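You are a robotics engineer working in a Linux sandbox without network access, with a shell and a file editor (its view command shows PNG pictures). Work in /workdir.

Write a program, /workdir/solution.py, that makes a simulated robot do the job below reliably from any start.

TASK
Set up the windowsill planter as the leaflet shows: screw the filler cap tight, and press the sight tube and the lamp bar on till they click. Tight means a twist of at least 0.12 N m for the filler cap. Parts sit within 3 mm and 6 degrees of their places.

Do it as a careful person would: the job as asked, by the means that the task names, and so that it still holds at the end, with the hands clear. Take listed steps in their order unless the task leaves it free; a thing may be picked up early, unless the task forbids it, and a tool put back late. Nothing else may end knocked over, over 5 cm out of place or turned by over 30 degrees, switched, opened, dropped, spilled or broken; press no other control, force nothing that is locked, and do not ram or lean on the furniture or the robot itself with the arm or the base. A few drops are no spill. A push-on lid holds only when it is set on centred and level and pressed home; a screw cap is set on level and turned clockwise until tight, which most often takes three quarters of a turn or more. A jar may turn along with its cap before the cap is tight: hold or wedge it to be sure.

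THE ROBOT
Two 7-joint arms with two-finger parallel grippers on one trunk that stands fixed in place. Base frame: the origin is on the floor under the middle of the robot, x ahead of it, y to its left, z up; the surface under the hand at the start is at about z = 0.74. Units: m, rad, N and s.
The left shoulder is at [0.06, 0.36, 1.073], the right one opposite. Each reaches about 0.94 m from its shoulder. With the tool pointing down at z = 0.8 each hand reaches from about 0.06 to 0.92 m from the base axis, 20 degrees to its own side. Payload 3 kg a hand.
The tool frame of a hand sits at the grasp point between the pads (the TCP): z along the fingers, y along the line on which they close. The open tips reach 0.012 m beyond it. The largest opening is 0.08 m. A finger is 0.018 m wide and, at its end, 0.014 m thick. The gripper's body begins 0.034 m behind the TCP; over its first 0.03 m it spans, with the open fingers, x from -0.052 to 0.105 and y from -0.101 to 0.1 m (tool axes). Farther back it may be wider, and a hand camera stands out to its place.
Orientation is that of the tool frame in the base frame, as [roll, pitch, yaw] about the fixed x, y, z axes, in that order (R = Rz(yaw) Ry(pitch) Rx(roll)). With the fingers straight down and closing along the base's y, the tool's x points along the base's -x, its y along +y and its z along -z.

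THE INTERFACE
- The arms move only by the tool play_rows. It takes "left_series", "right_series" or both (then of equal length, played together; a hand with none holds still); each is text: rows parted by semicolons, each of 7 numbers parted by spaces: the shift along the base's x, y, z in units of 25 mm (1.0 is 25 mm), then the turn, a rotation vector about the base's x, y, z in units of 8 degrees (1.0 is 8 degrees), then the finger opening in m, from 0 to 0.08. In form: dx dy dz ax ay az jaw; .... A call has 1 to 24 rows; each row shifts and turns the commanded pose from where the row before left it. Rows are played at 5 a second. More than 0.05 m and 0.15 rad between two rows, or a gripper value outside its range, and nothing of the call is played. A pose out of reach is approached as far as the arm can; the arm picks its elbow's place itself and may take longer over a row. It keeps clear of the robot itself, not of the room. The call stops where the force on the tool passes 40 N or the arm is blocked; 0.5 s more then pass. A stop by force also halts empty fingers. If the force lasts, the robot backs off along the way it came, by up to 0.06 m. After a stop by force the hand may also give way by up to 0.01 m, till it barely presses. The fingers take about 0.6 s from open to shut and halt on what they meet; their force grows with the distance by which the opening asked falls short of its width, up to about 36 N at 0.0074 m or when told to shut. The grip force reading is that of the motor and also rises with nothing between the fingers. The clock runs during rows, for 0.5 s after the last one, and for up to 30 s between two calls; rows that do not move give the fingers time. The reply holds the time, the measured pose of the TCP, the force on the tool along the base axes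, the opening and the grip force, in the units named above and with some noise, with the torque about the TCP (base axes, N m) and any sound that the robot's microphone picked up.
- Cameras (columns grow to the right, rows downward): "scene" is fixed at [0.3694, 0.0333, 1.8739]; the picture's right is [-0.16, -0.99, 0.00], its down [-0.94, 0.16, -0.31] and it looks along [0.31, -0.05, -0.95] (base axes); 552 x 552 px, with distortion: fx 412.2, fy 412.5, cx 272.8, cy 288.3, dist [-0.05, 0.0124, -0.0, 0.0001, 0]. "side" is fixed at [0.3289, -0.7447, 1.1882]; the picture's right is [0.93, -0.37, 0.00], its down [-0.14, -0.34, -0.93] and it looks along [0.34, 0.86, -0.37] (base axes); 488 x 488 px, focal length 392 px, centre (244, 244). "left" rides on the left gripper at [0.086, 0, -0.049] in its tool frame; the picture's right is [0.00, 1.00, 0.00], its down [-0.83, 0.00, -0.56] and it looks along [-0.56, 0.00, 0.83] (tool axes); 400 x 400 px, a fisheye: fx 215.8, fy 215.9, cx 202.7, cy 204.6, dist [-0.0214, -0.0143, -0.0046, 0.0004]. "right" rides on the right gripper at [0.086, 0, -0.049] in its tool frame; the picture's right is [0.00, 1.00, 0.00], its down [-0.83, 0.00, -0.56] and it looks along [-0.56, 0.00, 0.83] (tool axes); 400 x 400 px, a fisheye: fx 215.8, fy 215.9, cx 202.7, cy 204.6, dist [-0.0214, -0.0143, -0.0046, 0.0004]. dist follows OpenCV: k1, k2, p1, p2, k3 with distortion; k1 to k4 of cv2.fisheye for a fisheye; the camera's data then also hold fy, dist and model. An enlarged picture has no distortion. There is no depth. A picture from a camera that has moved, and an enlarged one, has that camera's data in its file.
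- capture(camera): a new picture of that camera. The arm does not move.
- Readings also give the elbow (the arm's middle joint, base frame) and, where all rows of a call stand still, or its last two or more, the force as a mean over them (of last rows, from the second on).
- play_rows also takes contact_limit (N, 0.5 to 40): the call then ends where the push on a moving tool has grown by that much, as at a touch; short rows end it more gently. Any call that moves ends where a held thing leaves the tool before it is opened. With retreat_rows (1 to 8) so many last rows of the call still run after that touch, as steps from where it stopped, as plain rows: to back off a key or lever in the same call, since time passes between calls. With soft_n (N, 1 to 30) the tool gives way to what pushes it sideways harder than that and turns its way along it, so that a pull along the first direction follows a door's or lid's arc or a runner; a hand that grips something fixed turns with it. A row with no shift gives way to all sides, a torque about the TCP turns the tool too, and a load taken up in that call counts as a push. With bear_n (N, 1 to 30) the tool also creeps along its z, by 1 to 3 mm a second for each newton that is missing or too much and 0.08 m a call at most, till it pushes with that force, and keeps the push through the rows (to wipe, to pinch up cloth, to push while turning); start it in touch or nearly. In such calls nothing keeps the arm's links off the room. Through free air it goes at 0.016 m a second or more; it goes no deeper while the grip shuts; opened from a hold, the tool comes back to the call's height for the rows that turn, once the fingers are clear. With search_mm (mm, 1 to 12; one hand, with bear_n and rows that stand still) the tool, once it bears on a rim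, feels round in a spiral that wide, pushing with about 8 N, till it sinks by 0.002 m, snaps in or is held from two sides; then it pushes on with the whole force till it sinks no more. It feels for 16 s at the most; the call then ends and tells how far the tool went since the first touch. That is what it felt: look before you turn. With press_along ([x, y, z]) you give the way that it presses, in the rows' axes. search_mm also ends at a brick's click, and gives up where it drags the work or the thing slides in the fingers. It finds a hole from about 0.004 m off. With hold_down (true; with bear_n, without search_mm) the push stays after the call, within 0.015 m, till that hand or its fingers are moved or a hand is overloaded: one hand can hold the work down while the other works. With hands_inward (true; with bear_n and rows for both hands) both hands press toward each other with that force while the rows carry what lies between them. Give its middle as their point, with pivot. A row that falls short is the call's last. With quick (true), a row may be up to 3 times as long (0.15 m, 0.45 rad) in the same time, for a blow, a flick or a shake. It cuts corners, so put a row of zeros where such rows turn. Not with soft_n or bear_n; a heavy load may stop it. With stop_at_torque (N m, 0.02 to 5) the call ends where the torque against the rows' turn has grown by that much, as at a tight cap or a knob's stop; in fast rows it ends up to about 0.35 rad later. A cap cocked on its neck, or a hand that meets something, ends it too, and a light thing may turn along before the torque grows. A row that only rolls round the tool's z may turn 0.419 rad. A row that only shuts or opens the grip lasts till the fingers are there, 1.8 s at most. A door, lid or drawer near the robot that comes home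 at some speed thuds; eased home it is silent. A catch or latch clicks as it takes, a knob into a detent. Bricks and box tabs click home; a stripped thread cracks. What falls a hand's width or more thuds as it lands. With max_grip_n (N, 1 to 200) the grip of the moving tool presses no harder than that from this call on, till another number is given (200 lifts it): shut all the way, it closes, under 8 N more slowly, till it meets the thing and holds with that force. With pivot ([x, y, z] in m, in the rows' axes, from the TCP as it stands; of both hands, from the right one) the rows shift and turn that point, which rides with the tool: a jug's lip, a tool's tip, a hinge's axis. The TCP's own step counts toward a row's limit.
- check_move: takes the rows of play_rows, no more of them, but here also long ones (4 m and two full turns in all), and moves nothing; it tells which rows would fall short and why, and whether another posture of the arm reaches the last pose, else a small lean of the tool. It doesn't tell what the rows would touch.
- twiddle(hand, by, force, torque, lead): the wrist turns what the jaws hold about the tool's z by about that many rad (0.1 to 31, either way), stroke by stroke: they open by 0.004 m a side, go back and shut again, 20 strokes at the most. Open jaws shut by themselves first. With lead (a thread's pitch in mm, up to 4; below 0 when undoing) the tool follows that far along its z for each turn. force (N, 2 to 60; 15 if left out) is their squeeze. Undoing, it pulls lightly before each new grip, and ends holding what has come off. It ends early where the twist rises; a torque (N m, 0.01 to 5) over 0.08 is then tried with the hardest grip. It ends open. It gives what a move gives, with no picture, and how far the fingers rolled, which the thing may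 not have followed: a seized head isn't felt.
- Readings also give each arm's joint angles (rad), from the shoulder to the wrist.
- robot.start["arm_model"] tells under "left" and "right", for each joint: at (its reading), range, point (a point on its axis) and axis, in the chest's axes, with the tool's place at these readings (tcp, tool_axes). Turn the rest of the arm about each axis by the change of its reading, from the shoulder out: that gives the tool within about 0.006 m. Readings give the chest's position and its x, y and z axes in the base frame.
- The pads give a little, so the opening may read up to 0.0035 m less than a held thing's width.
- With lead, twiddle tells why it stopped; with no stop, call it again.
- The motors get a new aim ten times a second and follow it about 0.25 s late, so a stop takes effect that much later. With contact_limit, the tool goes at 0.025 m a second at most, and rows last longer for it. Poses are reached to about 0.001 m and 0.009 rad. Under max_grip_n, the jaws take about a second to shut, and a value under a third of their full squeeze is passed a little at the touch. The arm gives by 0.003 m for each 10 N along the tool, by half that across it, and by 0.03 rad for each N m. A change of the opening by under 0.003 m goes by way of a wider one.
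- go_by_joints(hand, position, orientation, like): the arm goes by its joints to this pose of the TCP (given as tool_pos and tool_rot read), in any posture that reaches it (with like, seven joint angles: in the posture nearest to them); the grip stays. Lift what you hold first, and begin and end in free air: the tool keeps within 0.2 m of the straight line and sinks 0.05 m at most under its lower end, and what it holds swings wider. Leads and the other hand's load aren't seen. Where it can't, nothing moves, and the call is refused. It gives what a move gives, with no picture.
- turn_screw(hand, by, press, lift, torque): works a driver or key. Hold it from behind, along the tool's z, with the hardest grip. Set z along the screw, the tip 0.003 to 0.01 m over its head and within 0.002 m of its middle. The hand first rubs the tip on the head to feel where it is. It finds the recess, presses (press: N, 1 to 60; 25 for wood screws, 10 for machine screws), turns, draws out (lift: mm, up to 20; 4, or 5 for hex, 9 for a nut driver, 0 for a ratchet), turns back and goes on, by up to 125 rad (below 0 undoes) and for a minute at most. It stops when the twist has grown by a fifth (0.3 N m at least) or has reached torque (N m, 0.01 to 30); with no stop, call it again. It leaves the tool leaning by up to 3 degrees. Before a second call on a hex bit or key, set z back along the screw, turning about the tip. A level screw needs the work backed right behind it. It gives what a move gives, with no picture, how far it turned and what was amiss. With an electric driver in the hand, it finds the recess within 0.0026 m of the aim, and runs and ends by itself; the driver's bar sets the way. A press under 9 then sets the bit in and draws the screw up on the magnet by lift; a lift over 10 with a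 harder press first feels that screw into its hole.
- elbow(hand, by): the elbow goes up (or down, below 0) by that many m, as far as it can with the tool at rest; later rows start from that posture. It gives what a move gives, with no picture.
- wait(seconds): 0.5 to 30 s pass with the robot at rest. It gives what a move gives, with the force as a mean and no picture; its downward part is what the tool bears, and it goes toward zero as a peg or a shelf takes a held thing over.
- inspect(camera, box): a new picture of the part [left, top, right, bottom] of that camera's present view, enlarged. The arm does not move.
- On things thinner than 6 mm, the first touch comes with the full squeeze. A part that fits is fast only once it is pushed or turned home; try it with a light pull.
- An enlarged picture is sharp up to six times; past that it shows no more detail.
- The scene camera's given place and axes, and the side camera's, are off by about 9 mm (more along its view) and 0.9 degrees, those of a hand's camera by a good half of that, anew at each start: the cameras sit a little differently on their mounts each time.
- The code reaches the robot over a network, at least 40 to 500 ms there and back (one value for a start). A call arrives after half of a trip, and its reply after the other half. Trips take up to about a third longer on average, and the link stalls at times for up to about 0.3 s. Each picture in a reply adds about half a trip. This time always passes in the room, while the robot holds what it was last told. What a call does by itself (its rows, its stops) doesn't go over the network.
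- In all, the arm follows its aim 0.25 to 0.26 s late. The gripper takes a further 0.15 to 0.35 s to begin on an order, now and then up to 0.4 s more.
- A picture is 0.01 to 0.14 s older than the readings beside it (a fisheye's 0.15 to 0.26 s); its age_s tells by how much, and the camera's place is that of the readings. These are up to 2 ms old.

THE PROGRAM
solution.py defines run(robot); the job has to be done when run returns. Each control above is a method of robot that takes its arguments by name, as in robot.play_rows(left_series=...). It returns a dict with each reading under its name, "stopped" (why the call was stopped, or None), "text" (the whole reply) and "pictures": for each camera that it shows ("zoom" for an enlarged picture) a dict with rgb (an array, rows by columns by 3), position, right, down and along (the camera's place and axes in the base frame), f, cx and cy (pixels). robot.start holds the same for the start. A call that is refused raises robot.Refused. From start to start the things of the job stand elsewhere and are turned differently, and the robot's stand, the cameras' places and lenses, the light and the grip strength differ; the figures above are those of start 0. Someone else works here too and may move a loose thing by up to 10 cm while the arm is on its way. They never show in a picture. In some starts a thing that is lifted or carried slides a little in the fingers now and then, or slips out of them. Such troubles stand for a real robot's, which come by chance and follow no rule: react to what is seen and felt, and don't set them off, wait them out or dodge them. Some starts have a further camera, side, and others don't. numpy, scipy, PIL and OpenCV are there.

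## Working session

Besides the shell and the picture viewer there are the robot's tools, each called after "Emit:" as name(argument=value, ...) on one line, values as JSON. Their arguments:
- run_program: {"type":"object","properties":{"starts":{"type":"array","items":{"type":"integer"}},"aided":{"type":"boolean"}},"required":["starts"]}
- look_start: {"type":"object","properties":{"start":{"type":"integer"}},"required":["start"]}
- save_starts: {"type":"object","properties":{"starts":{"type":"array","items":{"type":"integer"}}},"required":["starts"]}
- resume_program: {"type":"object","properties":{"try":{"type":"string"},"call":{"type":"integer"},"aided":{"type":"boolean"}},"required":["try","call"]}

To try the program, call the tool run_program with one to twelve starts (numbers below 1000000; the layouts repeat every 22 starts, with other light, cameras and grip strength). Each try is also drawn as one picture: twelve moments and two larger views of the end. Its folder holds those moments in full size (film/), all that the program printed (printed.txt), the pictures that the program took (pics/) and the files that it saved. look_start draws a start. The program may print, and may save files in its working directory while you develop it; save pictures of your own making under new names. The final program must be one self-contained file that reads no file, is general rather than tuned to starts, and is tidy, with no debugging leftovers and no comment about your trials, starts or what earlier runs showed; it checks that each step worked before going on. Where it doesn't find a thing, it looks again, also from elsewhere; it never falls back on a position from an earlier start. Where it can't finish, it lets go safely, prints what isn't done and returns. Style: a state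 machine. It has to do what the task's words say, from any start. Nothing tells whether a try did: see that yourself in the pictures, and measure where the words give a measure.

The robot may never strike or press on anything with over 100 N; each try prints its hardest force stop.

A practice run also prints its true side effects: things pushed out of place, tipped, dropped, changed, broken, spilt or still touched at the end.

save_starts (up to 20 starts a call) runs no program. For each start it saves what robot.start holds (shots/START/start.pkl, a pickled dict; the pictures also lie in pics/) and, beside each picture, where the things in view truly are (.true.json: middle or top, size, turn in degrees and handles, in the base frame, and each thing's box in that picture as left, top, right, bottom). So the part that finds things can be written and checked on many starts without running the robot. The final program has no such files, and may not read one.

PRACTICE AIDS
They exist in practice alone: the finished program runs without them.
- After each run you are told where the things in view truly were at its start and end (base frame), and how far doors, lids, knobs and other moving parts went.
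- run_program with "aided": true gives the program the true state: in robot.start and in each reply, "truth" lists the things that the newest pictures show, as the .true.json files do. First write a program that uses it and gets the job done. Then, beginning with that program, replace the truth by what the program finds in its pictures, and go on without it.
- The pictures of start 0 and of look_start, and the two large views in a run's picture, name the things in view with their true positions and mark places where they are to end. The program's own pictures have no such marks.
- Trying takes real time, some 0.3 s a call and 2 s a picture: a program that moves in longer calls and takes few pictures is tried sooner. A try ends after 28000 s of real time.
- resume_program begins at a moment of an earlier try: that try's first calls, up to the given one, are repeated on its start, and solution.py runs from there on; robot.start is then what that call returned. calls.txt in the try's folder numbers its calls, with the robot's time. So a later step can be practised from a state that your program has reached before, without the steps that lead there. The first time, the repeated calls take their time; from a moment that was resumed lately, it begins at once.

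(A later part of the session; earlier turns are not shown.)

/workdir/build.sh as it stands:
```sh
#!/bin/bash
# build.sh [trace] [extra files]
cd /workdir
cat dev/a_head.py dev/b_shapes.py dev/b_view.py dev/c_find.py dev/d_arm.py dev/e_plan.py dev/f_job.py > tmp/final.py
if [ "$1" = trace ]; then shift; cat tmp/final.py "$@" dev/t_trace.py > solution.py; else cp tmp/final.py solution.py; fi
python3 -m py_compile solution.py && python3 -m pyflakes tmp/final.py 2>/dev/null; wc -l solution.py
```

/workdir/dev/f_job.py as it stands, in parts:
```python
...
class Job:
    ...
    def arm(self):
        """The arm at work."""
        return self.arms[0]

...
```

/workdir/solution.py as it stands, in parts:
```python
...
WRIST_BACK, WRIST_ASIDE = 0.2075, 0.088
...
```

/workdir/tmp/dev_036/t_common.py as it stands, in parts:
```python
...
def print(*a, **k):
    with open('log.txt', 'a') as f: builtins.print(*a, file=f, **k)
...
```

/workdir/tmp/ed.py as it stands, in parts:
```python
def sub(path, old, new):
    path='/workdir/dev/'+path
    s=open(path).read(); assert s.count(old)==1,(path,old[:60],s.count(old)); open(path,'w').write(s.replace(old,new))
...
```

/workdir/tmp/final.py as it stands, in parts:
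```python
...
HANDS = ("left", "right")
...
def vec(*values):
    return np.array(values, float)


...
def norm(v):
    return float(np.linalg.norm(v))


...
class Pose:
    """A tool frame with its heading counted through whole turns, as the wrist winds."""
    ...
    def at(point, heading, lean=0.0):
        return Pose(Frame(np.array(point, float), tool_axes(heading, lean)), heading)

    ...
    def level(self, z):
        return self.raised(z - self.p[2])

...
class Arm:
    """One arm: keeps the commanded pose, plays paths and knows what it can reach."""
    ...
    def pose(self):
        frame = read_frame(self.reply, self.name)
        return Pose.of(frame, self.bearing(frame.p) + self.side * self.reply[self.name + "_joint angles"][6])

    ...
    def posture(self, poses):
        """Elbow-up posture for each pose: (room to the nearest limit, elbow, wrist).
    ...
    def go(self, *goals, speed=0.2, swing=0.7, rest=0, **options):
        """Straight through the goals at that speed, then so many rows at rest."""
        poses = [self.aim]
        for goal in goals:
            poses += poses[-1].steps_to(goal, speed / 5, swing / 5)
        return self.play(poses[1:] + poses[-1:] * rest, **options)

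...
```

View /workdir/tmp/v.png

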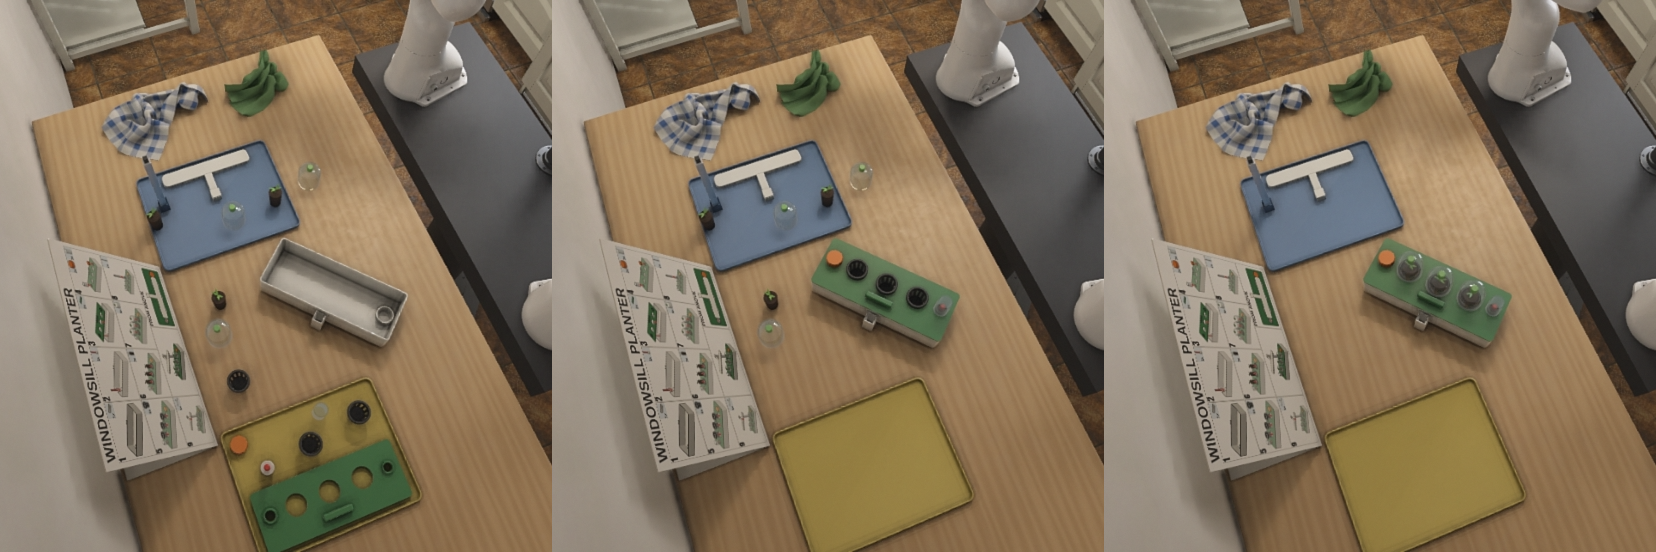

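```bash
cd /workdir; cat tmp/final.py > solution.py; cat >> solution.py <<'E'

def run(robot):
    np.set_printoptions(suppress=True,precision=2,linewidth=200)
    L,R=[Arm(robot,h) for h in HANDS]
    def say(a,tag):
        q=vec(*a.reply[a.name+'_joint angles']); e=vec(*a.reply[a.name+'_elbow'])-a.posture([a.aim])[1][0]
        t=a.reply['text']; i=t.find('out of reach')
        print(a.name[0],tag,q,'elbow off %.3f'%norm(e),t[max(i-100,0):i+200].replace('\n',' ') if i>=0 else '')
    def to(a,p,h,lean,tag=''):
        g=Pose.at(p,h,lean); z=max(a.aim.p[2],g.p[2],1.0); a.go(a.aim.level(z),g.level(z),g,rest=2); say(a,tag)
    def home(a): to(a,a.home.p,a.home.heading,0,'home')
    home(L); home(R); q0={a:list(a.reply[a.name+'_joint angles']) for a in (L,R)}
    to(R,[0.751,-0.23,1.007],0.19,0.1); home(R)
    for p,h,l in [([0.359,0.489,0.992],0.41,-0.1),([0.652,0.51,0.992],0.25,-0.1),([0.648,0.272,0.992],-0.14,-0.1),([0.352,0.285,1.022],-0.24,-0.1)]: to(L,p,h,l)
    home(L)
    for p,h,l in [([0.373,-0.139,0.99],0.62,-0.1),([0.658,-0.11,0.989],0.4,-0.1),([0.646,-0.353,0.99],0.01,-0.1),([0.346,-0.354,1.02],0.02,-0.1),([0.753,-0.227,1.005],0.2,0.1)]: to(R,p,h,l)
    home(R)
    for p,h,l in [([0.819,-0.19,0.986],1.93,0.1),([0.548,0.076,0.924],0.05,0.5),([0.427,-0.169,0.887],0.52,0.1),([0.5,0.127,0.964],0.73,0.01)]: to(R,p,h,l)
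    home(R)
    to(R,[0.787,-0.22,1.025],0,0); to(R,[0.559,0.181,1.025],0.73,0,'seat'); to(R,[0.787,-0.22,1.025],0,0); home(R)
    for a in (R,L):
        for d in (0.9,-0.9,0):
            like=vec(*q0[a])+vec(d,0,-d,0,0,0,0); t=a.reply['time_s']
            try:
                a.reply=robot.go_by_joints(hand=a.name,position=a.home.p.tolist(),orientation=list(a.reply[a.name+'_tool_rot']),like=like.tolist()); say(a,'joints %.1f dt %.1f %s'%(d,a.reply['time_s']-t,a.pose.p))
            except robot.Refused as e: print('refused',e)
            if a is R and d:
                to(R,[0.787,-0.22,1.025],0,0); to(R,[0.559,0.181,1.025],0.73,0,'seat'); to(R,[0.787,-0.22,1.025],0,0); home(R)
    print(L.reply['text'][:500])
E
```

```text
(no output)
```

Emit:
run_program(starts=[136], aided=true)

```text
start 136: the program ran to its end; ended at 134 s after 39 calls; force stops 0; side effects: none; picture: runs/038_start136/film.png
truly, at the start (base frame, m): planter tank middle [0.513, 0.139, 0.77], turned -48.0 degrees; level float middle [0.765, 0.421, 0.784], turned 112.0 degrees; planter deck middle [0.667, 0.513, 0.756], turned 0.0 degrees; net pot middle [0.557, 0.388, 0.765], turned -126.0 degrees; seedling middle [0.817, -0.178, 0.778], turned -143.0 degrees; seedling dome middle [0.437, -0.164, 0.772], turned -136.0 degrees; net pot middle [0.67, 0.41, 0.765], turned -90.0 degrees; seedling middle [0.535, -0.136, 0.778], turned 4.0 degrees; seedling dome middle [0.766, 0.128, 0.772], turned -83.0 degrees; net pot middle [0.761, 0.243, 0.761], turned 24.0 degrees; seedling middle [0.741, 0.06, 0.774], turned -70.0 degrees; seedling dome middle [0.643, -0.127, 0.776], turned -124.0 degrees; lamp post middle [0.787, -0.22, 0.845], turned -90.0 degrees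; sight tube middle [0.627, 0.357, 0.769], turned -90.0 degrees; filler cap middle [0.803, 0.359, 0.752], turned -20.0 degrees; lamp bar middle [0.662, -0.246, 0.753], turned 0.0 degrees
truly, at the end (base frame, m): planter tank middle [0.513, 0.139, 0.77], turned -48.0 degrees; level float middle [0.765, 0.421, 0.784], turned 112.0 degrees; planter deck middle [0.667, 0.513, 0.756], turned 0.0 degrees; net pot middle [0.557, 0.388, 0.765], turned -126.0 degrees; seedling middle [0.817, -0.178, 0.778], turned -143.0 degrees; seedling dome middle [0.437, -0.164, 0.772], turned -136.0 degrees; net pot middle [0.67, 0.41, 0.765], turned -90.0 degrees; seedling middle [0.535, -0.136, 0.778], turned 4.0 degrees; seedling dome middle [0.766, 0.128, 0.772], turned -83.0 degrees; net pot middle [0.761, 0.243, 0.761], turned 24.0 degrees; seedling middle [0.741, 0.06, 0.774], turned -70.0 degrees; seedling dome middle [0.643, -0.127, 0.776], turned -124.0 degrees; lamp post middle [0.787, -0.22, 0.845], turned -90.0 degrees; sight tube middle [0.627, 0.357, 0.769], turned -90.0 degrees; filler cap middle [0.803, 0.359, 0.752], turned -20.0 degrees; lamp bar middle [0.662, -0.246, 0.753], turned 0.0 degrees
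0.23  0.98  0.08  1.29 -1.73] elbow off 0.019 
r  [ 0.91  0.79 -0.38  1.29  0.5   1.57  0.4 ] elbow off 0.043 
r  [ 1.   -0.01 -0.53  2.62 -0.02  0.64 -0.03] elbow off 0.002 
r  [ 1.15  0.46 -0.36  1.75  0.18  0.98 -0.01] elbow off 0.039 
r home [ 0.19 -1.11 -0.82  2.75 -0.73  1.4   0.2 ] elbow off 0.269 
r  [ 0.68  0.81 -0.78  1.19  0.55  1.35 -0.06] elbow off 0.076 
r seat [ 1.22  0.72 -0.59  1.24  0.39  1.29 -0.09] elbow off 0.057 
r  [ 0.68  0.8  -0.77  1.2   0.54  1.34 -0.05] elbow off 0.077 
r home [ 0.21 -1.13 -0.84  2.74 -0.75  1.41  0.22] elbow off 0.274 
r joints 0.9 dt 1.1 [ 0.29 -0.57  1.05] [ 0.35 -1.26 -0.91  2.72 -0.85  1.53  0.33] elbow off 0.330 
r  [ 2.74 -0.93 -2.11  1.16 -0.77  1.43  0.52] elbow off 0.106 
r seat [ 2.86 -1.22 -1.58  1.37 -1.22  1.63  0.67] elbow off 0.211 .859, -1.216, -1.583, 1.37, -1.223, 1.628, 0.668] right_elbow: [0.3664, -0.3636, 1.1818] right hand out of reach, approached as far as the arm can: row 9 (row 9: joint 1 at its end (1 is at the shoulder); short by 0.034 m and 0.052 rad) right joints allow a turn about the tool's z of: [1.396, -4.189
r  [ 2.63 -1.22 -1.65  1.13 -1.22  1.64  0.62] elbow off 0.162 
r home [ 0.49 -1.44 -0.96  2.69 -0.95  1.7   0.42] elbow off 0.389 
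r joints -0.9 dt 2.8 [ 0.29 -0.57  1.05] [-0.77 -0.75  0.03  2.8   0.02  1.1  -0.46] elbow off 0.007 
r  [-0.14  0.73  0.5   1.19 -0.34  1.3   0.34] elbow off 0.047 
r seat [ 0.37  0.77  0.71  1.22 -0.48  1.32  0.31] elbow off 0.072 
r  [-0.15  0.73  0.52  1.2  -0.34  1.29  0.35] elbow off 0.052 
r home [-0.78 -0.75  0.04  2.81  0.03  1.09 -0.47] elbow off 0.011 
r joints 0.0 dt 1.7 [ 0.29 -0.57  1.05] [-0.23 -0.84 -0.49  2.78 -0.38  1.17 -0.11] elbow off 0.126 
l joints 0.9 dt 99.7 [0.29 0.57 1.05] [ 0.14 -1.05 -0.78  2.75 -0.68  1.34  0.15] elbow off 0.244 
l joints -0.9 dt 2.5 [0.29 0.57 1.05] [-0.92 -0.76  0.18  2.8   0.13  1.1  -0.56] elbow off 0.042 
l joints 0.0 dt 1.7 [0.29 0.57 1.05] [-0.41 -0.79 -0.31  2.8  -0.25  1.12 -0.23] elbow off 0.079 
time_s: 134.1
left_tool_pos: [0.29, 0.5701, 1.0497]
left_tool_rot: [3.138, 0.003, -2.845]
left_ft_force: [-0.4, -0.2, -0.6]
left_moment: [-0.02, -0.07, -0.01]
left_grip_width: 0.08
left_finger_force: 0.2
left_joint angles: [-0.412, -0.791, -0.314, 2.798, -0.25, 1.117, -0.229]
left_elbow: [-0.1054, 0.3145, 1.3512]
right_tool_pos: [0.2899, -0.5696, 1.0504]
right_tool_rot: [3.136, 0.003, 2.845]
right_ft_force: [0.5, -0.5, 0.0]
right_moment: [-0.04, 0.02, 0.0]
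right_grip_width: 0.0799
right_finger_f
```

```bash
cd /workdir; cp solution.py tmp/probe1.py; ./build.sh; cat runs/037_start136/printed.txt | cut -c1-330
```

```text
2023 solution.py
cat: runs/037_start136/printed.txt: No such file or directory
```

```bash
cd /workdir; grep -n "def park" -A48 dev/f_job.py; grep -n "def posture" -B3 -A50 dev/d_arm.py; grep -n "go_by_joints" dev/*.py; cat tmp/probe1.py | tail -60
```

```text
315:    def park(self, arm):
316-        if norm(arm.aim.p - arm.home.p) > 0.02:
317-            arm.move(*self.way_to(arm, arm.home) or (arm.aim.level(arm.home.p[2]), arm.home))
318-
319-    def travel(self, goal):
320-        way = self.way_to(self.arm, goal)
321-        if not way:
322-            raise Trouble("there is no free way for the hand")
323-        self.arm.move(way[0], way[0], way[1], way[1], goal, speed=0.14 if self.held else 0.2, rest=2)
324-        self.feel_held()
325-
326-    def feel_grip(self, kind):
327-        """Makes sure that the fingers have shut on the right width."""
328-        if abs(1000 * self.arm.width - HANDLING[kind].width + 1) > 3:
329-            raise Trouble(f"the {kind} is not between the pads")
330-
331-    def feel_held(self):
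332-        if self.held and self.arm.width < 0.005:
333-            raise Trouble(f"the {self.held.kind} has left the fingers")
334-
335-    def go_to_see(self, thing, heading):
336-        """Takes the hand camera to where it sees a thing well, at about that heading if it can."""
337-        arm, space, points = self.arm, Space(self.bench.things), thing.skin
338-        middle, distance, options = points.mean(0), 0.17 + 0.4 * np.ptp(SKIN[thing.kind], axis=0).max(), []
339-        bearing = arm.bearing(middle)
340-        for way, lean in itertools.product((heading, bearing, bearing + 1.5, bearing - 1.5), (0.1, 0.45)):
341-            pose = space.vantage(arm, middle, way, lean, distance)
342-            if pose and self.way_to(arm, pose):
343-                share = self.bench.screened(arm.imagine(pose), thing).visible(points).mean()
344-                options.append((share - 0.03 * len(options), pose))
345-                if share > 0.7:
346-                    break
347-        if not options:
348-            self.bench.refute(thing)
349-            raise Trouble(f"there is no place to see the {thing.kind} from")
350-        self.travel(max(options, key=lambda option: option[0])[1])
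351-
352-    def visit(self, part):
353-        """Measures a loose part with the nearer hand's camera."""
354-        self.use_nearer(part.frame.p)
355-        self.go_to_see(part, self.arm.bearing(part.frame.p))
356-        (self.bench.examine if part.doubtful else self.bench.refresh)(self.arm.look(), part)
357-
358-    # ------------------------------------------------------------ finding things
359-
360-    def survey(self):
361-        """Takes the arms out of the scene camera's way and finds everything."""
362-        for arm in self.arms:
363-            self.park(arm)
103-        other = Pose(frame, first.heading - np.sign(first.heading - neutral) * 2 * np.pi)
104-        return [first] + [other] * int(abs(other.heading - neutral) < 3.5)
105-
106:    def posture(self, poses):
107-        """Elbow-up posture for each pose: (room to the nearest limit, elbow, wrist).
108-
109-        The room is in metres of stretch; a radian of a joint counts as a tenth of a metre.
110-        """
111-        point = np.array([pose.p for pose in poses])
112-        axes = np.array([pose.frame.R for pose in poses])
113-        heading = np.array([pose.heading for pose in poses])
114-        along = axes[:, :, 2]
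115-        flange = point - WRIST_BACK * along - self.shoulder
116-        aside = unit(np.cross(along, np.cross(UP, flange)))
117-        for _ in range(12):
118-            wrist = flange - WRIST_ASIDE * aside
119-            far = np.linalg.norm(wrist, axis=1)
120-            ahead = unit(wrist * (1, 1, 0))
121-            span = np.clip(far, 0.1, UPPER_ARM + FOREARM - 1e-4)
122-            rise = np.arcsin(wrist[:, 2] / far)
123-            upper = rise + np.arccos((UPPER_ARM**2 + span**2 - FOREARM**2) / (2 * UPPER_ARM * span))
124-            fore = rise - np.arccos((FOREARM**2 + span**2 - UPPER_ARM**2) / (2 * FOREARM * span)) - 0.212
125-            forearm = ahead * np.cos(fore)[:, None] + UP * np.sin(fore)[:, None]
126-            left = np.cross(UP, ahead)
127-            hinge = np.cross(forearm, along) + 1e-3 * left
128-            hinge = unit(hinge * np.sign(np.sum(hinge * left, 1))[:, None])
129-            wanted = unit(np.cross(along, hinge))
130-            unsettled = np.linalg.norm(wanted - aside, axis=1)
131-            aside = unit(aside + wanted)
132-        roll = np.arccos(np.clip(np.sum(hinge * left, 1), -1, 1))
133-        bend = np.arctan2(np.sum(forearm * aside, 1), np.sum(forearm * along, 1))
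134-        twist = np.arctan2(np.sum(axes[:, :, 1] * -aside, 1), np.sum(axes[:, :, 0] * -aside, 1))
135-        winding = heading - np.arctan2(ahead[:, 1], ahead[:, 0])
136-        twist = (winding + wrap(twist - winding)) * self.side
137-        angles = np.min([twist - self.limits[6, 0] - 0.15, self.limits[6, 1] - twist - 0.15,
138-                         self.limits[1, 1] - (np.pi / 2 - upper - 0.255) - 0.02, bend + 0.3,
139-                         1.3 - roll, 0.3 - 3 * unsettled], axis=0)
140-        other_hand = np.linalg.norm((point - self.home.p * (1, -1, 1))[:, :2], axis=1) - 0.27
141-        other_shoulder = np.linalg.norm((flange + self.shoulder * (0, 2, 0))[:, :2], axis=1) - 0.27
142-        room = np.min([UPPER_ARM + FOREARM - far, far - 0.21, 0.1 * angles, other_hand, other_shoulder], axis=0)
143-        elbow = UPPER_ARM * (ahead * np.cos(upper)[:, None] + UP * np.sin(upper)[:, None])
144-        return room, elbow + self.shoulder, wrist + self.shoulder
145-
146-    def play(self, poses, **options):
147-        """Plays a row for each pose. Gives False where the arm stopped or fell short."""
148-        for first in range(0, len(poses), 24):
149-            path = [self.aim] + poses[first:first + 24]
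150-            rows = ";".join(row_between(a, b, self.jaw) for a, b in zip(path, path[1:]))
151-            self.reply = self.robot.play_rows(**{self.name + "_series": rows}, **options)
152-            self.heard += str(self.reply.get("heard", ""))
153-            self.aim = path[-1]
154-            if self.reply["stopped"] or "out of reach" in self.reply["text"]:
155-                self.aim = self.pose
156-                return False
            high = max(arm.aim.p[2], back.p[2] + 0.22)
            way = self.way_to(arm, back.raised(LIFT)) or (arm.aim.level(high), back.level(high), back.raised(LIFT))
            arm.go(*way, speed=0.1, rest=2)
            arm.go(arm.aim.level(back.p[2] - 0.004), speed=0.02, contact_limit=3)
        self.held = None
        if arm.jaw == 0:
            arm.set_jaw(arm.width + JAW_PLAYS[1] / 1000)
        if arm.aim.p[2] < arm.home.p[2] - LIFT:
            arm.go(arm.aim.raised(LIFT), speed=0.06)

    def recover(self):
        """Frees the hand, so as to look at everything anew and try another way."""
        unpicked = self.plan and self.plan.part in self.bench.loose
        self.arm.mishaps.append(self.plan.pick if unpicked else self.arm.aim)
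        self.put_back()
        return self.survey

    def finish(self):
        """Lets go, takes the hands clear and tells how far the job got."""
        with contextlib.suppress(*self.troubles):
            if self.arm.jaw == 0:
                self.put_back()
        for arm in self.arms:
            with contextlib.suppress(*self.troubles):
                self.park(arm)
        left = [f"seat the {step.kind}" for step in self.steps] + ["tighten the cap"] * (not self.cap_tight)
        print("Not done: " + ", ".join(left) if left else "The planter is set up.")


def run(robot):
    Job(robot).run()

def run(robot):
    np.set_printoptions(suppress=True,precision=2,linewidth=200)
    L,R=[Arm(robot,h) for h in HANDS]
    def say(a,tag):
        q=vec(*a.reply[a.name+'_joint angles']); e=vec(*a.reply[a.name+'_elbow'])-a.posture([a.aim])[1][0]
        t=a.reply['text']; i=t.find('out of reach')
        print(a.name[0],tag,q,'elbow off %.3f'%norm(e),t[max(i-100,0):i+200].replace('\n',' ') if i>=0 else '')
    def to(a,p,h,lean,tag=''):
        g=Pose.at(p,h,lean); z=max(a.aim.p[2],g.p[2],1.0); a.go(a.aim.level(z),g.level(z),g,rest=2); say(a,tag)
    def home(a): to(a,a.home.p,a.home.heading,0,'home')
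    home(L); home(R); q0={a:list(a.reply[a.name+'_joint angles']) for a in (L,R)}
    to(R,[0.751,-0.23,1.007],0.19,0.1); home(R)
    for p,h,l in [([0.359,0.489,0.992],0.41,-0.1),([0.652,0.51,0.992],0.25,-0.1),([0.648,0.272,0.992],-0.14,-0.1),([0.352,0.285,1.022],-0.24,-0.1)]: to(L,p,h,l)
    home(L)
    for p,h,l in [([0.373,-0.139,0.99],0.62,-0.1),([0.658,-0.11,0.989],0.4,-0.1),([0.646,-0.353,0.99],0.01,-0.1),([0.346,-0.354,1.02],0.02,-0.1),([0.753,-0.227,1.005],0.2,0.1)]: to(R,p,h,l)
    home(R)
    for p,h,l in [([0.819,-0.19,0.986],1.93,0.1),([0.548,0.076,0.924],0.05,0.5),([0.427,-0.169,0.887],0.52,0.1),([0.5,0.127,0.964],0.73,0.01)]: to(R,p,h,l)
    home(R)
    to(R,[0.787,-0.22,1.025],0,0); to(R,[0.559,0.181,1.025],0.73,0,'seat'); to(R,[0.787,-0.22,1.025],0,0); home(R)
    for a in (R,L):
        for d in (0.9,-0.9,0):
            like=vec(*q0[a])+vec(d,0,-d,0,0,0,0); t=a.reply['time_s']
            try:
                a.reply=robot.go_by_joints(hand=a.name,position=a.home.p.tolist(),orientation=list(a.reply[a.name+'_tool_rot']),like=like.tolist()); say(a,'joints %.1f dt %.1f %s'%(d,a.reply['time_s']-t,a.pose.p))
            except robot.Refused as e: print('refused',e)
            if a is R and d:
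                to(R,[0.787,-0.22,1.025],0,0); to(R,[0.559,0.181,1.025],0.73,0,'seat'); to(R,[0.787,-0.22,1.025],0,0); home(R)
    print(L.reply['text'][:500])
```

```bash
cd /workdir; sed -n 1,105p dev/d_arm.py; sed -n 146,260p dev/d_arm.py; grep -n "park(" dev/*.py; sed -n 358,400p dev/f_job.py; ls -d */ ; ls runs/038*/ 2>/dev/null
```

```text
# ---------------------------------------------------------------- arms

CAMERA_AT = vec(0.086, 0, -0.049)
CAMERA_ALONG = vec(-0.562, 0, 0.827)
UPPER_ARM, FOREARM = np.hypot(0.316, 0.0825), np.hypot(0.384, 0.0825)
WRIST_BACK, WRIST_ASIDE = 0.2075, 0.088


@dataclass
class Pose:
    """A tool frame with its heading counted through whole turns, as the wrist winds."""
    frame: Frame
    heading: float

    @staticmethod
    def of(frame, near):
        return Pose(frame, near + wrap(frame.yaw - near))

    @staticmethod
    def at(point, heading, lean=0.0):
        return Pose(Frame(np.array(point, float), tool_axes(heading, lean)), heading)

    @property
    def p(self):
        return self.frame.p

    def moved(self, shift):
        return Pose(self.frame.moved(shift), self.heading)

    def raised(self, height):
        return self.moved(height * UP)

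    def level(self, z):
        return self.raised(z - self.p[2])

    def toward(self, goal, share):
        start, end = (about_z(-pose.heading) @ pose.frame.R for pose in (self, goal))
        heading = self.heading + share * (goal.heading - self.heading)
        axes = about_z(heading) @ turn(share * turn_of(end @ start.T)) @ start
        return Pose(Frame(self.p + share * (goal.p - self.p), axes), heading)

    def steps_to(self, goal, shift, angle):
        start, end = (about_z(-pose.heading) @ pose.frame.R for pose in (self, goal))
        swing = np.hypot(goal.heading - self.heading, 1.4 * norm(turn_of(end @ start.T)))
        count = int(np.ceil(max(norm(goal.p - self.p) / shift, swing / angle, 1e-9)))
        return [self.toward(goal, (i + 1) / count) for i in range(count)]


def row_between(start, end, jaw):
    numbers = [*(end.p - start.p) / 0.025,
               *turn_of(end.frame.R @ start.frame.R.T) / np.radians(8), jaw]
    return " ".join(f"{number:.6f}" for number in numbers)


def read_frame(reply, hand):
    roll, pitch, yaw = reply[hand + "_tool_rot"]
    return Frame(vec(*reply[hand + "_tool_pos"]),
                 about_z(yaw) @ turn((0, pitch, 0)) @ turn((roll, 0, 0)))


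class Arm:
    """One arm: keeps the commanded pose, plays paths and knows what it can reach."""

    def __init__(self, robot, name):
        self.robot, self.name = robot, name
        self.side = 1 if name == "left" else -1
        model = robot.start["arm_model"][name]
        self.shoulder = vec(*robot.start["chest position"]) + model["point"][0]
        self.limits = np.array(model["range"])
        self.reply, self.heard = robot.start, ""
        self.aim = self.pose
        self.jaw = min(self.width, 0.08)
        self.mount, self.wood, self.mishaps = np.zeros(6), None, []
        self.lens = View(robot.start["pictures"][name])
        self.eye = self.aim.frame.inverse() @ self.lens.given
        self.home = Pose.at((0.29, 0.57 * self.side, 1.05), 0.3 * self.side)

    @property
    def pose(self):
        frame = read_frame(self.reply, self.name)
        return Pose.of(frame, self.bearing(frame.p) + self.side * self.reply[self.name + "_joint angles"][6])

    @property
    def width(self):
        return self.reply[self.name + "_grip_width"]

    @property
    def force(self):
        return vec(*self.reply[self.name + "_ft_force"])

    @property
    def moment(self):
        return vec(*self.reply[self.name + "_moment"])

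    def bearing(self, point):
        return float(np.arctan2(*(point - self.shoulder)[1::-1]))

    def windings(self, frame):
        """The poses, whole turns of the wrist apart, that might give a tool frame."""
        neutral = self.bearing(frame.p) + self.side * self.limits[6].mean()
        first = Pose.of(frame, neutral)
        other = Pose(frame, first.heading - np.sign(first.heading - neutral) * 2 * np.pi)
        return [first] + [other] * int(abs(other.heading - neutral) < 3.5)

    def play(self, poses, **options):
        """Plays a row for each pose. Gives False where the arm stopped or fell short."""
        for first in range(0, len(poses), 24):
            path = [self.aim] + poses[first:first + 24]
            rows = ";".join(row_between(a, b, self.jaw) for a, b in zip(path, path[1:]))
            self.reply = self.robot.play_rows(**{self.name + "_series": rows}, **options)
            self.heard += str(self.reply.get("heard", ""))
            self.aim = path[-1]
            if self.reply["stopped"] or "out of reach" in self.reply["text"]:
                self.aim = self.pose
                return False
        return True

    def go(self, *goals, speed=0.2, swing=0.7, rest=0, **options):
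        """Straight through the goals at that speed, then so many rows at rest."""
        poses = [self.aim]
        for goal in goals:
            poses += poses[-1].steps_to(goal, speed / 5, swing / 5)
        return self.play(poses[1:] + poses[-1:] * rest, **options)

    def move(self, *goals, **options):
        """The same, on a way that has to be free."""
        if not self.go(*goals, **options):
            raise Trouble(self.reply["stopped"] or "a pose was out of reach")

    def settle(self, goal, point=np.zeros(3), tolerance=0.0015):
        """Goes to a goal nearby and corrects the aim till a point that rides with the tool is in its place."""
        aim = goal
        for _ in range(3):
            self.move(aim, speed=0.025, swing=0.4, rest=1, contact_limit=8)
            here = self.pose.frame
            miss = (here.out(point) - goal.frame.out(point)) * (1, 1, 0.6)
            if norm(miss) < tolerance and norm(here.R - goal.frame.R) < 0.02:
                break
            aim = aim.toward(Pose.of(goal.frame @ here.inverse() @ aim.frame, goal.heading), 0.8)
        self.aim = goal

    def bear(self, force):
        """Creeps down or up till the tool presses on what is under it with about that force."""
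        for _ in range(10):
            missing = force - self.force[2]
            if abs(missing) < 1.3 + 0.1 * force:
                break
            self.move(self.aim.raised(-np.clip(0.00045 * missing, -0.004, 0.003)), rest=1)

    def set_jaw(self, width):
        self.jaw = float(np.clip(width, 0, 0.08))
        self.play([self.aim])

    def screens(self, tool):
        """The hand itself, as what hides a part of its camera's picture."""
        return [(solid, tool @ BACKWARD) for solid in finger_blocks(round(1000 * self.width)) + HAND_BODY]

    def imagine(self, pose):
        """The view that the hand camera would have from a pose."""
        view = copy.copy(self.lens)
        view.camera, view.screens = (pose.frame @ self.eye).nudged(self.mount), self.screens(pose.frame)
        return view

    def look(self, points=None):
        """The hand camera's whole picture, or an enlarged one of some points that lie close together."""
        box = None if points is None else self.imagine(self.pose).box(points, 14)
        if box and box[2] - box[0] < 250:
            picture = self.robot.inspect(camera=self.name, box=box)["pictures"]["zoom"]
        else:
            picture = self.robot.capture(camera=self.name)["pictures"][self.name]
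        view = View({**picture, "position": self.pose.frame.out(self.eye.p)}, self.mount)
        view.screens = self.screens(self.pose.frame)
        return view
dev/f_job.py:305:            self.park(self.arm)
dev/f_job.py:315:    def park(self, arm):
dev/f_job.py:363:            self.park(arm)
dev/f_job.py:748:                self.park(arm)
dev/t_drop.py:40:        for arm in job.arms: job.park(arm)
dev/t_drop.py:57:        for arm in job.arms: job.park(arm)
    # ------------------------------------------------------------ finding things

    def survey(self):
        """Takes the arms out of the scene camera's way and finds everything."""
        for arm in self.arms:
            self.park(arm)
        self.bench.survey(self.robot, self.needed)
        self.searched = self.looked_closer = False
        return self.calibrate

    def calibrate(self):
        """Finds how a hand's camera sits on its mount, from several pictures of the tank."""
        waiting = [arm for arm in self.arms if arm.wood is None]
        if not waiting:
            return self.scout
        self.use(waiting[0])
        arm, bench, views = self.arm, self.bench, []
        before = bench.tank.frame.p
        for (ahead, aside), heading, lean, distance in SIGHTS:
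            point = bench.tank.frame.p + (ahead, arm.side * aside, 0.03)
            heading = arm.bearing(point) + arm.side * (heading + 0.3 * self.setbacks)
            pose = Space(bench.things).vantage(arm, point, heading, lean, distance)
            if pose:
                self.travel(pose)
                views.append(arm.look())
                if len(views) == 1:
                    bench.find_tank(Overhead(views, wood_colour(views), before - 0.27, before + 0.27), anywhere=False)
        arm.mount, bench.tank.frame = fit_mount(views, bench.tank.frame)
        arm.wood = wood_colour(views)
        if len(waiting) == 2:
            bench.correct(bench.tank.frame.p - before)
        return self.calibrate

    def search(self):
        """Goes over the table with the hand cameras for parts that the scene camera has not found."""
        bench = self.bench
        for x, y in TOUR:
            if not self.missing:
                break
            middle = vec(x, y, TABLE)
            self.use_nearer(middle)
            arm = self.arm
            pose = Space(bench.things).vantage(arm, middle, arm.bearing(middle), -0.1, 0.38)
__pycache__/
dev/
pics/
runs/
shots/
start0/
tmp/
calls.txt
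film
film.png
pics
printed.txt
solution.py
```

```bash
cd /workdir; cat runs/038*/printed.txt | cut -c1-260 | tail -50; sed -n 285,318p dev/f_job.py; sed -n 400,520p dev/f_job.py
```

```text
r home [-0.2  -0.85 -0.51  2.79 -0.41  1.17 -0.09] elbow off 0.136 
l  [-0.29 -0.67 -0.13  2.93 -0.12  0.78  0.09] elbow off 0.024 
l  [-0.16  0.22 -0.09  2.02  0.03  0.8  -0.02] elbow off 0.008 
l  [ 0.06  0.18  0.09  2.08 -0.02  0.79  0.03] elbow off 0.007 
l  [ 0.16 -0.84  0.1   2.94  0.1   0.94 -0.06] elbow off 0.028 
l home [-0.4  -0.79 -0.32  2.8  -0.25  1.12 -0.22] elbow off 0.082 
r  [ 0.59 -0.44  0.02  2.77  0.02  0.71 -0.02] elbow off 0.002 
r  [ 0.45  0.33 -0.06  1.87  0.03  0.85 -0.02] elbow off 0.005 
r  [ 0.24  0.16 -0.23  2.12  0.05  0.77 -0.03] elbow off 0.012 
r  [ 0.19 -0.91 -0.18  2.98 -0.18  0.97  0.14] elbow off 0.048 
r  [ 0.32  0.63 -0.18  1.32  0.11  1.31 -0.07] elbow off 0.020 
r home [-0.2  -0.85 -0.51  2.78 -0.41  1.18 -0.09] elbow off 0.133 
r  [ 0.37  0.87 -0.23  0.98  0.08  1.29 -1.73] elbow off 0.019 
r  [ 0.91  0.79 -0.38  1.29  0.5   1.57  0.4 ] elbow off 0.043 
r  [ 1.   -0.01 -0.53  2.62 -0.02  0.64 -0.03] elbow off 0.002 
r  [ 1.15  0.46 -0.36  1.75  0.18  0.98 -0.01] elbow off 0.039 
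r home [ 0.19 -1.11 -0.82  2.75 -0.73  1.4   0.2 ] elbow off 0.269 
r  [ 0.68  0.81 -0.78  1.19  0.55  1.35 -0.06] elbow off 0.076 
r seat [ 1.22  0.72 -0.59  1.24  0.39  1.29 -0.09] elbow off 0.057 
r  [ 0.68  0.8  -0.77  1.2   0.54  1.34 -0.05] elbow off 0.077 
r home [ 0.21 -1.13 -0.84  2.74 -0.75  1.41  0.22] elbow off 0.274 
r joints 0.9 dt 1.1 [ 0.29 -0.57  1.05] [ 0.35 -1.26 -0.91  2.72 -0.85  1.53  0.33] elbow off 0.330 
r  [ 2.74 -0.93 -2.11  1.16 -0.77  1.43  0.52] elbow off 0.106 
r seat [ 2.86 -1.22 -1.58  1.37 -1.22  1.63  0.67] elbow off 0.211 .859, -1.216, -1.583, 1.37, -1.223, 1.628, 0.668] right_elbow: [0.3664, -0.3636, 1.1818] right hand out of reach, approached as far as the arm can: row 9 (row 9: joint 1 at its end (1 is at the
r  [ 2.63 -1.22 -1.65  1.13 -1.22  1.64  0.62] elbow off 0.162 
r home [ 0.49 -1.44 -0.96  2.69 -0.95  1.7   0.42] elbow off 0.389 
r joints -0.9 dt 2.8 [ 0.29 -0.57  1.05] [-0.77 -0.75  0.03  2.8   0.02  1.1  -0.46] elbow off 0.007 
r  [-0.14  0.73  0.5   1.19 -0.34  1.3   0.34] elbow off 0.047 
r seat [ 0.37  0.77  0.71  1.22 -0.48  1.32  0.31] elbow off 0.072 
r  [-0.15  0.73  0.52  1.2  -0.34  1.29  0.35] elbow off 0.052 
r home [-0.78 -0.75  0.04  2.81  0.03  1.09 -0.47] elbow off 0.011 
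r joints 0.0 dt 1.7 [ 0.29 -0.57  1.05] [-0.23 -0.84 -0.49  2.78 -0.38  1.17 -0.11] elbow off 0.126 
l joints 0.9 dt 99.7 [0.29 0.57 1.05] [ 0.14 -1.05 -0.78  2.75 -0.68  1.34  0.15] elbow off 0.244 
l joints -0.9 dt 2.5 [0.29 0.57 1.05] [-0.92 -0.76  0.18  2.8   0.13  1.1  -0.56] elbow off 0.042 
l joints 0.0 dt 1.7 [0.29 0.57 1.05] [-0.41 -0.79 -0.31  2.8  -0.25  1.12 -0.23] elbow off 0.079 
time_s: 134.1
left_tool_pos: [0.29, 0.5701, 1.0497]
left_tool_rot: [3.138, 0.003, -2.845]
left_ft_force: [-0.4, -0.2, -0.6]
left_moment: [-0.02, -0.07, -0.01]
left_grip_width: 0.08
left_finger_force: 0.2
left_joint angles: [-0.412, -0.791, -0.314, 2.798, -0.25, 1.117, -0.229]
left_elbow: [-0.1054, 0.3145, 1.3512]
right_tool_pos: [0.2899, -0.5696, 1.0504]
right_tool_rot: [3.136, 0.003, 2.845]
right_ft_force: [0.5, -0.5, 0.0]
right_moment: [-0.04, 0.02, 0.0]
right_grip_width: 0.0799
right_finger_f
        return Counter(step.kind for step in self.steps)

    @property
    def missing(self):
        return self.needed - Counter(part.kind for part in self.bench.loose)

    @property
    def candidates(self):
        """The loose parts that would do for the next step."""
        return [part for part in self.bench.loose if part.kind == self.steps[0].kind]

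    def holding_at(self, frame):
        """The pose that brings the held part to a frame."""
        return Pose.of(frame @ self.held.frame.inverse(), self.plan.place.heading)

    def hovering_over(self, frame):
        return self.holding_at(frame).raised(self.how.entry / 1000 + HOVER)

    def use(self, arm):
        if arm is not self.arm:
            self.park(self.arm)
            self.arms.reverse()

    def use_nearer(self, point):
        self.use(min(self.arms, key=lambda arm: norm(arm.shoulder - point)))

    def way_to(self, arm, goal):
        opening = self.how.width if self.held else 1000 * arm.jaw
        return Space(self.bench.things).route(arm, arm.aim, goal, opening, self.held)

    def park(self, arm):
        if norm(arm.aim.p - arm.home.p) > 0.02:
            arm.move(*self.way_to(arm, arm.home) or (arm.aim.level(arm.home.p[2]), arm.home))

            pose = Space(bench.things).vantage(arm, middle, arm.bearing(middle), -0.1, 0.38)
            if not pose:
                continue
            self.travel(pose)
            views = [arm.look()] + [arm.look(patch_of_table(x + ahead, y + aside, 0.1))
                                    for ahead, aside in itertools.product((-0.09, 0.09), repeat=2)]
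            overhead = Overhead(views, arm.wood, middle - 0.21, middle + 0.21)
            for part in recognise(overhead, self.missing, bench.things, changed=bench.changed):
                part.frame, support = bench.measure([arm.look(part.skin)], part, 0.008)
                if support > SEEN + 0.15:
                    bench.loose.append(part)
        self.searched = True
        return self.scout

    def scout(self):
        """Looks closely at the lamp post, which is tall enough to be in an arm's way, and at what may have fallen."""
        for part in sorted(self.bench.loose, key=lambda part: part.kind != "post"):
            if part.doubtful or part.kind == "post":
                self.visit(part)
        return self.search if self.missing and not self.searched else self.choose

    def look_closer(self):
        """Measures from near by the parts that no hand seems to get at."""
        for part in self.candidates:
            self.visit(part)
        self.looked_closer = True
        return self.choose

    def search_seat(self):
        """Looks whether a part that is nowhere else has dropped into its seat."""
        part = Thing(self.steps[0].kind, self.bench.tank.frame @ self.steps[0].frame)
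        self.go_to_see(part, self.arm.bearing(part.frame.p))
        if HANDLING[part.kind].click or not self.see_seated(part, SEEN + 0.2):
            raise Trouble(f"no {part.kind} is to be seen")
        self.bench.mounted.append(part)
        self.steps.pop(0)
        return self.choose

    def choose(self):
        """Plans the next move for the leaflet's next step."""
        bench = self.bench
        if bench.on_tank("cap") and not self.cap_tight:
            return self.tighten
        if not self.steps:
            return None
        step, parts = self.steps[0], self.candidates
        if not parts:
            return self.search_seat
        goal = bench.tank.frame @ step.frame
        self.plan = plan_step(self.arms, parts, goal, bench.things, bench.loose, bench.overhead)
        if not self.plan and not self.looked_closer:
            return self.look_closer
        if not self.plan and bench.on_tank("deck") and not self.dragged:
            self.plan = plan_drag(self.arms, parts[0], goal, bench.things, bench.planter)
        if not self.plan:
            raise Trouble(f"no hand can get at the {step.kind}")
        self.use(self.plan.arm)
        return self.approach

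    def approach(self):
        """Looks at the part from near by, and plans again with what is seen."""
        plan, part = self.plan, self.plan.part
        self.arm.jaw = (self.how.width + JAW_PLAYS[0]) / 1000
        self.go_to_see(part, plan.pick.heading)
        self.sight = self.arm.look()
        self.bench.refresh(self.sight, part)
        fresh = plan_move([self.arm], part, plan.goal, self.bench.others(part))
        if not fresh:
            self.note(f"there is less room round the {part.kind} than there seemed to be")
            return self.choose
        self.plan = replace(fresh, purpose=plan.purpose)
        return self.pick

    # ------------------------------------------------------------ moving a part

    def pick(self):
        """Measures the part from right over it, grips it and lifts it."""
        plan, part, arm = self.plan, self.plan.part, self.arm
        arm.jaw = plan.opening / 1000
        self.travel(plan.pick.raised(LIFT))
        close = arm.look(part.skin)
        self.bench.confirm([close], part, 0.005)
        part.frame, _ = self.bench.measure([close, self.sight], part, 0.002)
        plan.pick = Pose.of(part.frame @ plan.load.frame.inverse(), plan.pick.heading)
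        arm.settle(plan.pick.raised(LIFT - 0.004))
        arm.move(plan.pick.raised(0.004), speed=0.025, contact_limit=5)
        if part.lying and not arm.go(plan.pick.raised(-0.002), speed=0.012, contact_limit=3):
            plan.pick = plan.pick.level(arm.pose.p[2] + 0.002)      # the fingertips have met the table
        arm.settle(plan.pick)
        arm.set_jaw(0)
        self.feel_grip(part.kind)
        if plan.purpose == "drag":
            return self.drag
        self.bench.loose.remove(part)
        self.gripped = arm.pose.frame.inverse() @ part.frame
        self.held = Thing(part.kind, self.gripped)
        arm.move(arm.aim.raised(LIFT), speed=0.06)
        self.feel_held()
        self.seat, self.attempt = self.bench.tank.frame.inverse() @ plan.goal, 0
        return self.align if plan.purpose == "seat" else self.set_aside

    def peek(self, hover):
        """A pose near the hover pose from which the camera sees past the held part."""
        space = Space(self.bench.things)
        poses = [hover.moved(self.bench.tank.frame.R @ offset / 1000) for offset in self.how.peeks]
        return next((pose for pose in poses if space.free(self.arm, [pose], 0.012, self.how.width, self.held)), hover)

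    def see_held(self, view):
        """Measures how the part sits in the fingers, between which it may have slid or swung."""
        tool, fits = self.arm.pose.frame, []
        solids, swings, give = SHAPES[self.held.kind], SWINGS, 0.04
        if self.held.kind == "bar":
            downward = -np.sign(np.cross(tool.R[:, 1], tool.R @ self.gripped.p)[2])
            solids, swings, give = LAMP_BAR, [downward * SAGS[self.attempt]], 0.01
        for slide, swing in itertools.product(SLIDES, swings):
            guess = (tool @ Frame(np.zeros(3), turn((0, swing, 0))) @ self.gripped).raised(-slide)
            ways = freedoms(guess, tool, 0.002, 0.0005, 0.002, 0.02, give, 0.01)
            slack = freedoms(guess, tool, x=0.005, z=0.007, pitch=1.5 * give)
            frame, support = locate([view], solids, guess, ways, slack)
            fits.append((support - 0.6 * abs(swing) - 1.5 * slide, frame))
            if support > 0.93:
```

```bash
cd /workdir; cat > tmp/e40.py <<'EOF'
import sys; sys.path.insert(0,'/workdir/tmp')
from ed import *
sub('d_arm','WRIST_BACK, WRIST_ASIDE = 0.2075, 0.088\n','WRIST_BACK, WRIST_ASIDE = 0.2075, 0.088\nHOME_JOINTS = [-0.45, -0.78, -0.28, 2.8, -0.22, 1.11, -0.26]\n')
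sub('d_arm','''    def set_jaw(self, width):
''','''    def unwind(self):
        """At home, undoes the slow winding of the shoulder's joints against each other, which costs reach."""
        if abs(self.reply[self.name + "_joint angles"][0] - HOME_JOINTS[0]) > 0.35:
            with contextlib.suppress(self.robot.Refused):
                self.reply = self.robot.go_by_joints(hand=self.name, position=self.pose.p.tolist(), like=HOME_JOINTS,
                                                     orientation=list(self.reply[self.name + "_tool_rot"]))
                self.aim = self.pose

    def set_jaw(self, width):
''')
sub('f_job','''(arm.aim.level(arm.home.p[2]), arm.home))
''','''(arm.aim.level(arm.home.p[2]), arm.home))
        arm.unwind()
''')
EOF
cat tmp/ed.py; python3 tmp/e40.py; ./build.sh; python3 tmp/lint.py | tail -4; diff solution.py tmp/solution_036.py; grep -n "self.use(" dev/f_job.py; sed -n '/def tighten/,/def put_back/p' dev/f_job.py | head -80
```

```text
def sub(path, old, new):
    path='/workdir/dev/'+path
    s=open(path).read(); assert s.count(old)==1,(path,old[:60],s.count(old)); open(path,'w').write(s.replace(old,new))
def swap(path, start, end, new):
    """replace from start marker up to (not including) end marker"""
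    path='/workdir/dev/'+path
    s=open(path).read(); assert s.count(start)==1,(path,start,s.count(start)); i=s.index(start); j=s.index(end,i+len(start)) if end else len(s)
    open(path,'w').write(s[:i]+new+s[j:])
2023 solution.py
unused globals ['run']
unused attrs []
unknown attrs set()
long lines []
309:        self.use(min(self.arms, key=lambda arm: norm(arm.shoulder - point)))
373:        self.use(waiting[0])
456:        self.use(self.plan.arm)
700:        self.use(arm)
    def tighten(self):
        """Screws the cap down, stroke by stroke."""
        bench = self.bench
        stroke, arm = max(((self.stroke_of(arm), arm) for arm in self.arms), key=lambda option: len(option[0]))
        if len(stroke) < 5:
            raise Trouble("there is no room to turn the cap")
        self.use(arm)
        middle, half = (stroke[0] + stroke[-1]) / 2, min(stroke[0] - stroke[-1], CAP_STROKE) / 2
        arm.jaw = 0.046
        self.travel(self.cap_grip(middle + half).raised(LIFT))
        bench.measure_tank([arm.look()], 0.015)
        arm.settle(self.cap_grip(middle + half).raised(0.04))
        arm.move(self.cap_grip(middle + half), speed=0.025, contact_limit=5)
        tight = any(self.turn_cap(middle + half, middle - half) for _ in range(int(15 / half)))
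        arm.move(arm.aim.raised(LIFT), speed=0.06, rest=2)
        cap = bench.on_tank("cap")
        cap.frame = bench.tank.frame @ CAP_HOME
        self.cap_tight = tight and self.see_seated(cap)
        self.see_planter(cap.frame, 0.3)
        if not self.cap_tight:
            raise Trouble("the cap is not tight")
        return self.choose

    # ------------------------------------------------------------ when things go wrong

    def put_back(self):
Traceback (most recent call last):
  File "/workdir/tmp/e40.py", line 3, in <module>
    sub('d_arm','WRIST_BACK, WRIST_ASIDE = 0.2075, 0.088\n','WRIST_BACK, WRIST_ASIDE = 0.2075, 0.088\nHOME_JOINTS = [-0.45, -0.78, -0.28, 2.8, -0.22, 1.11, -0.26]\n')
    ~~~^^^^^^^^^^^^^^^^^^^^^^^^^^^^^^^^^^^^^^^^^^^^^^^^^^^^^^^^^^^^^^^^^^^^^^^^^^^^^^^^^^^^^^^^^^^^^^^^^^^^^^^^^^^^^^^^^^^^^^^^^^^^^^^^^^^^^^^^^^^^^^^^^^^^^^^^^^^^^^^
  File "/workdir/tmp/ed.py", line 3, in sub
    s=open(path).read(); assert s.count(old)==1,(path,old[:60],s.count(old)); open(path,'w').write(s.replace(old,new))
      ~~~~^^^^^^
FileNotFoundError: [Errno 2] No such file or directory: '/workdir/dev/d_arm'
```

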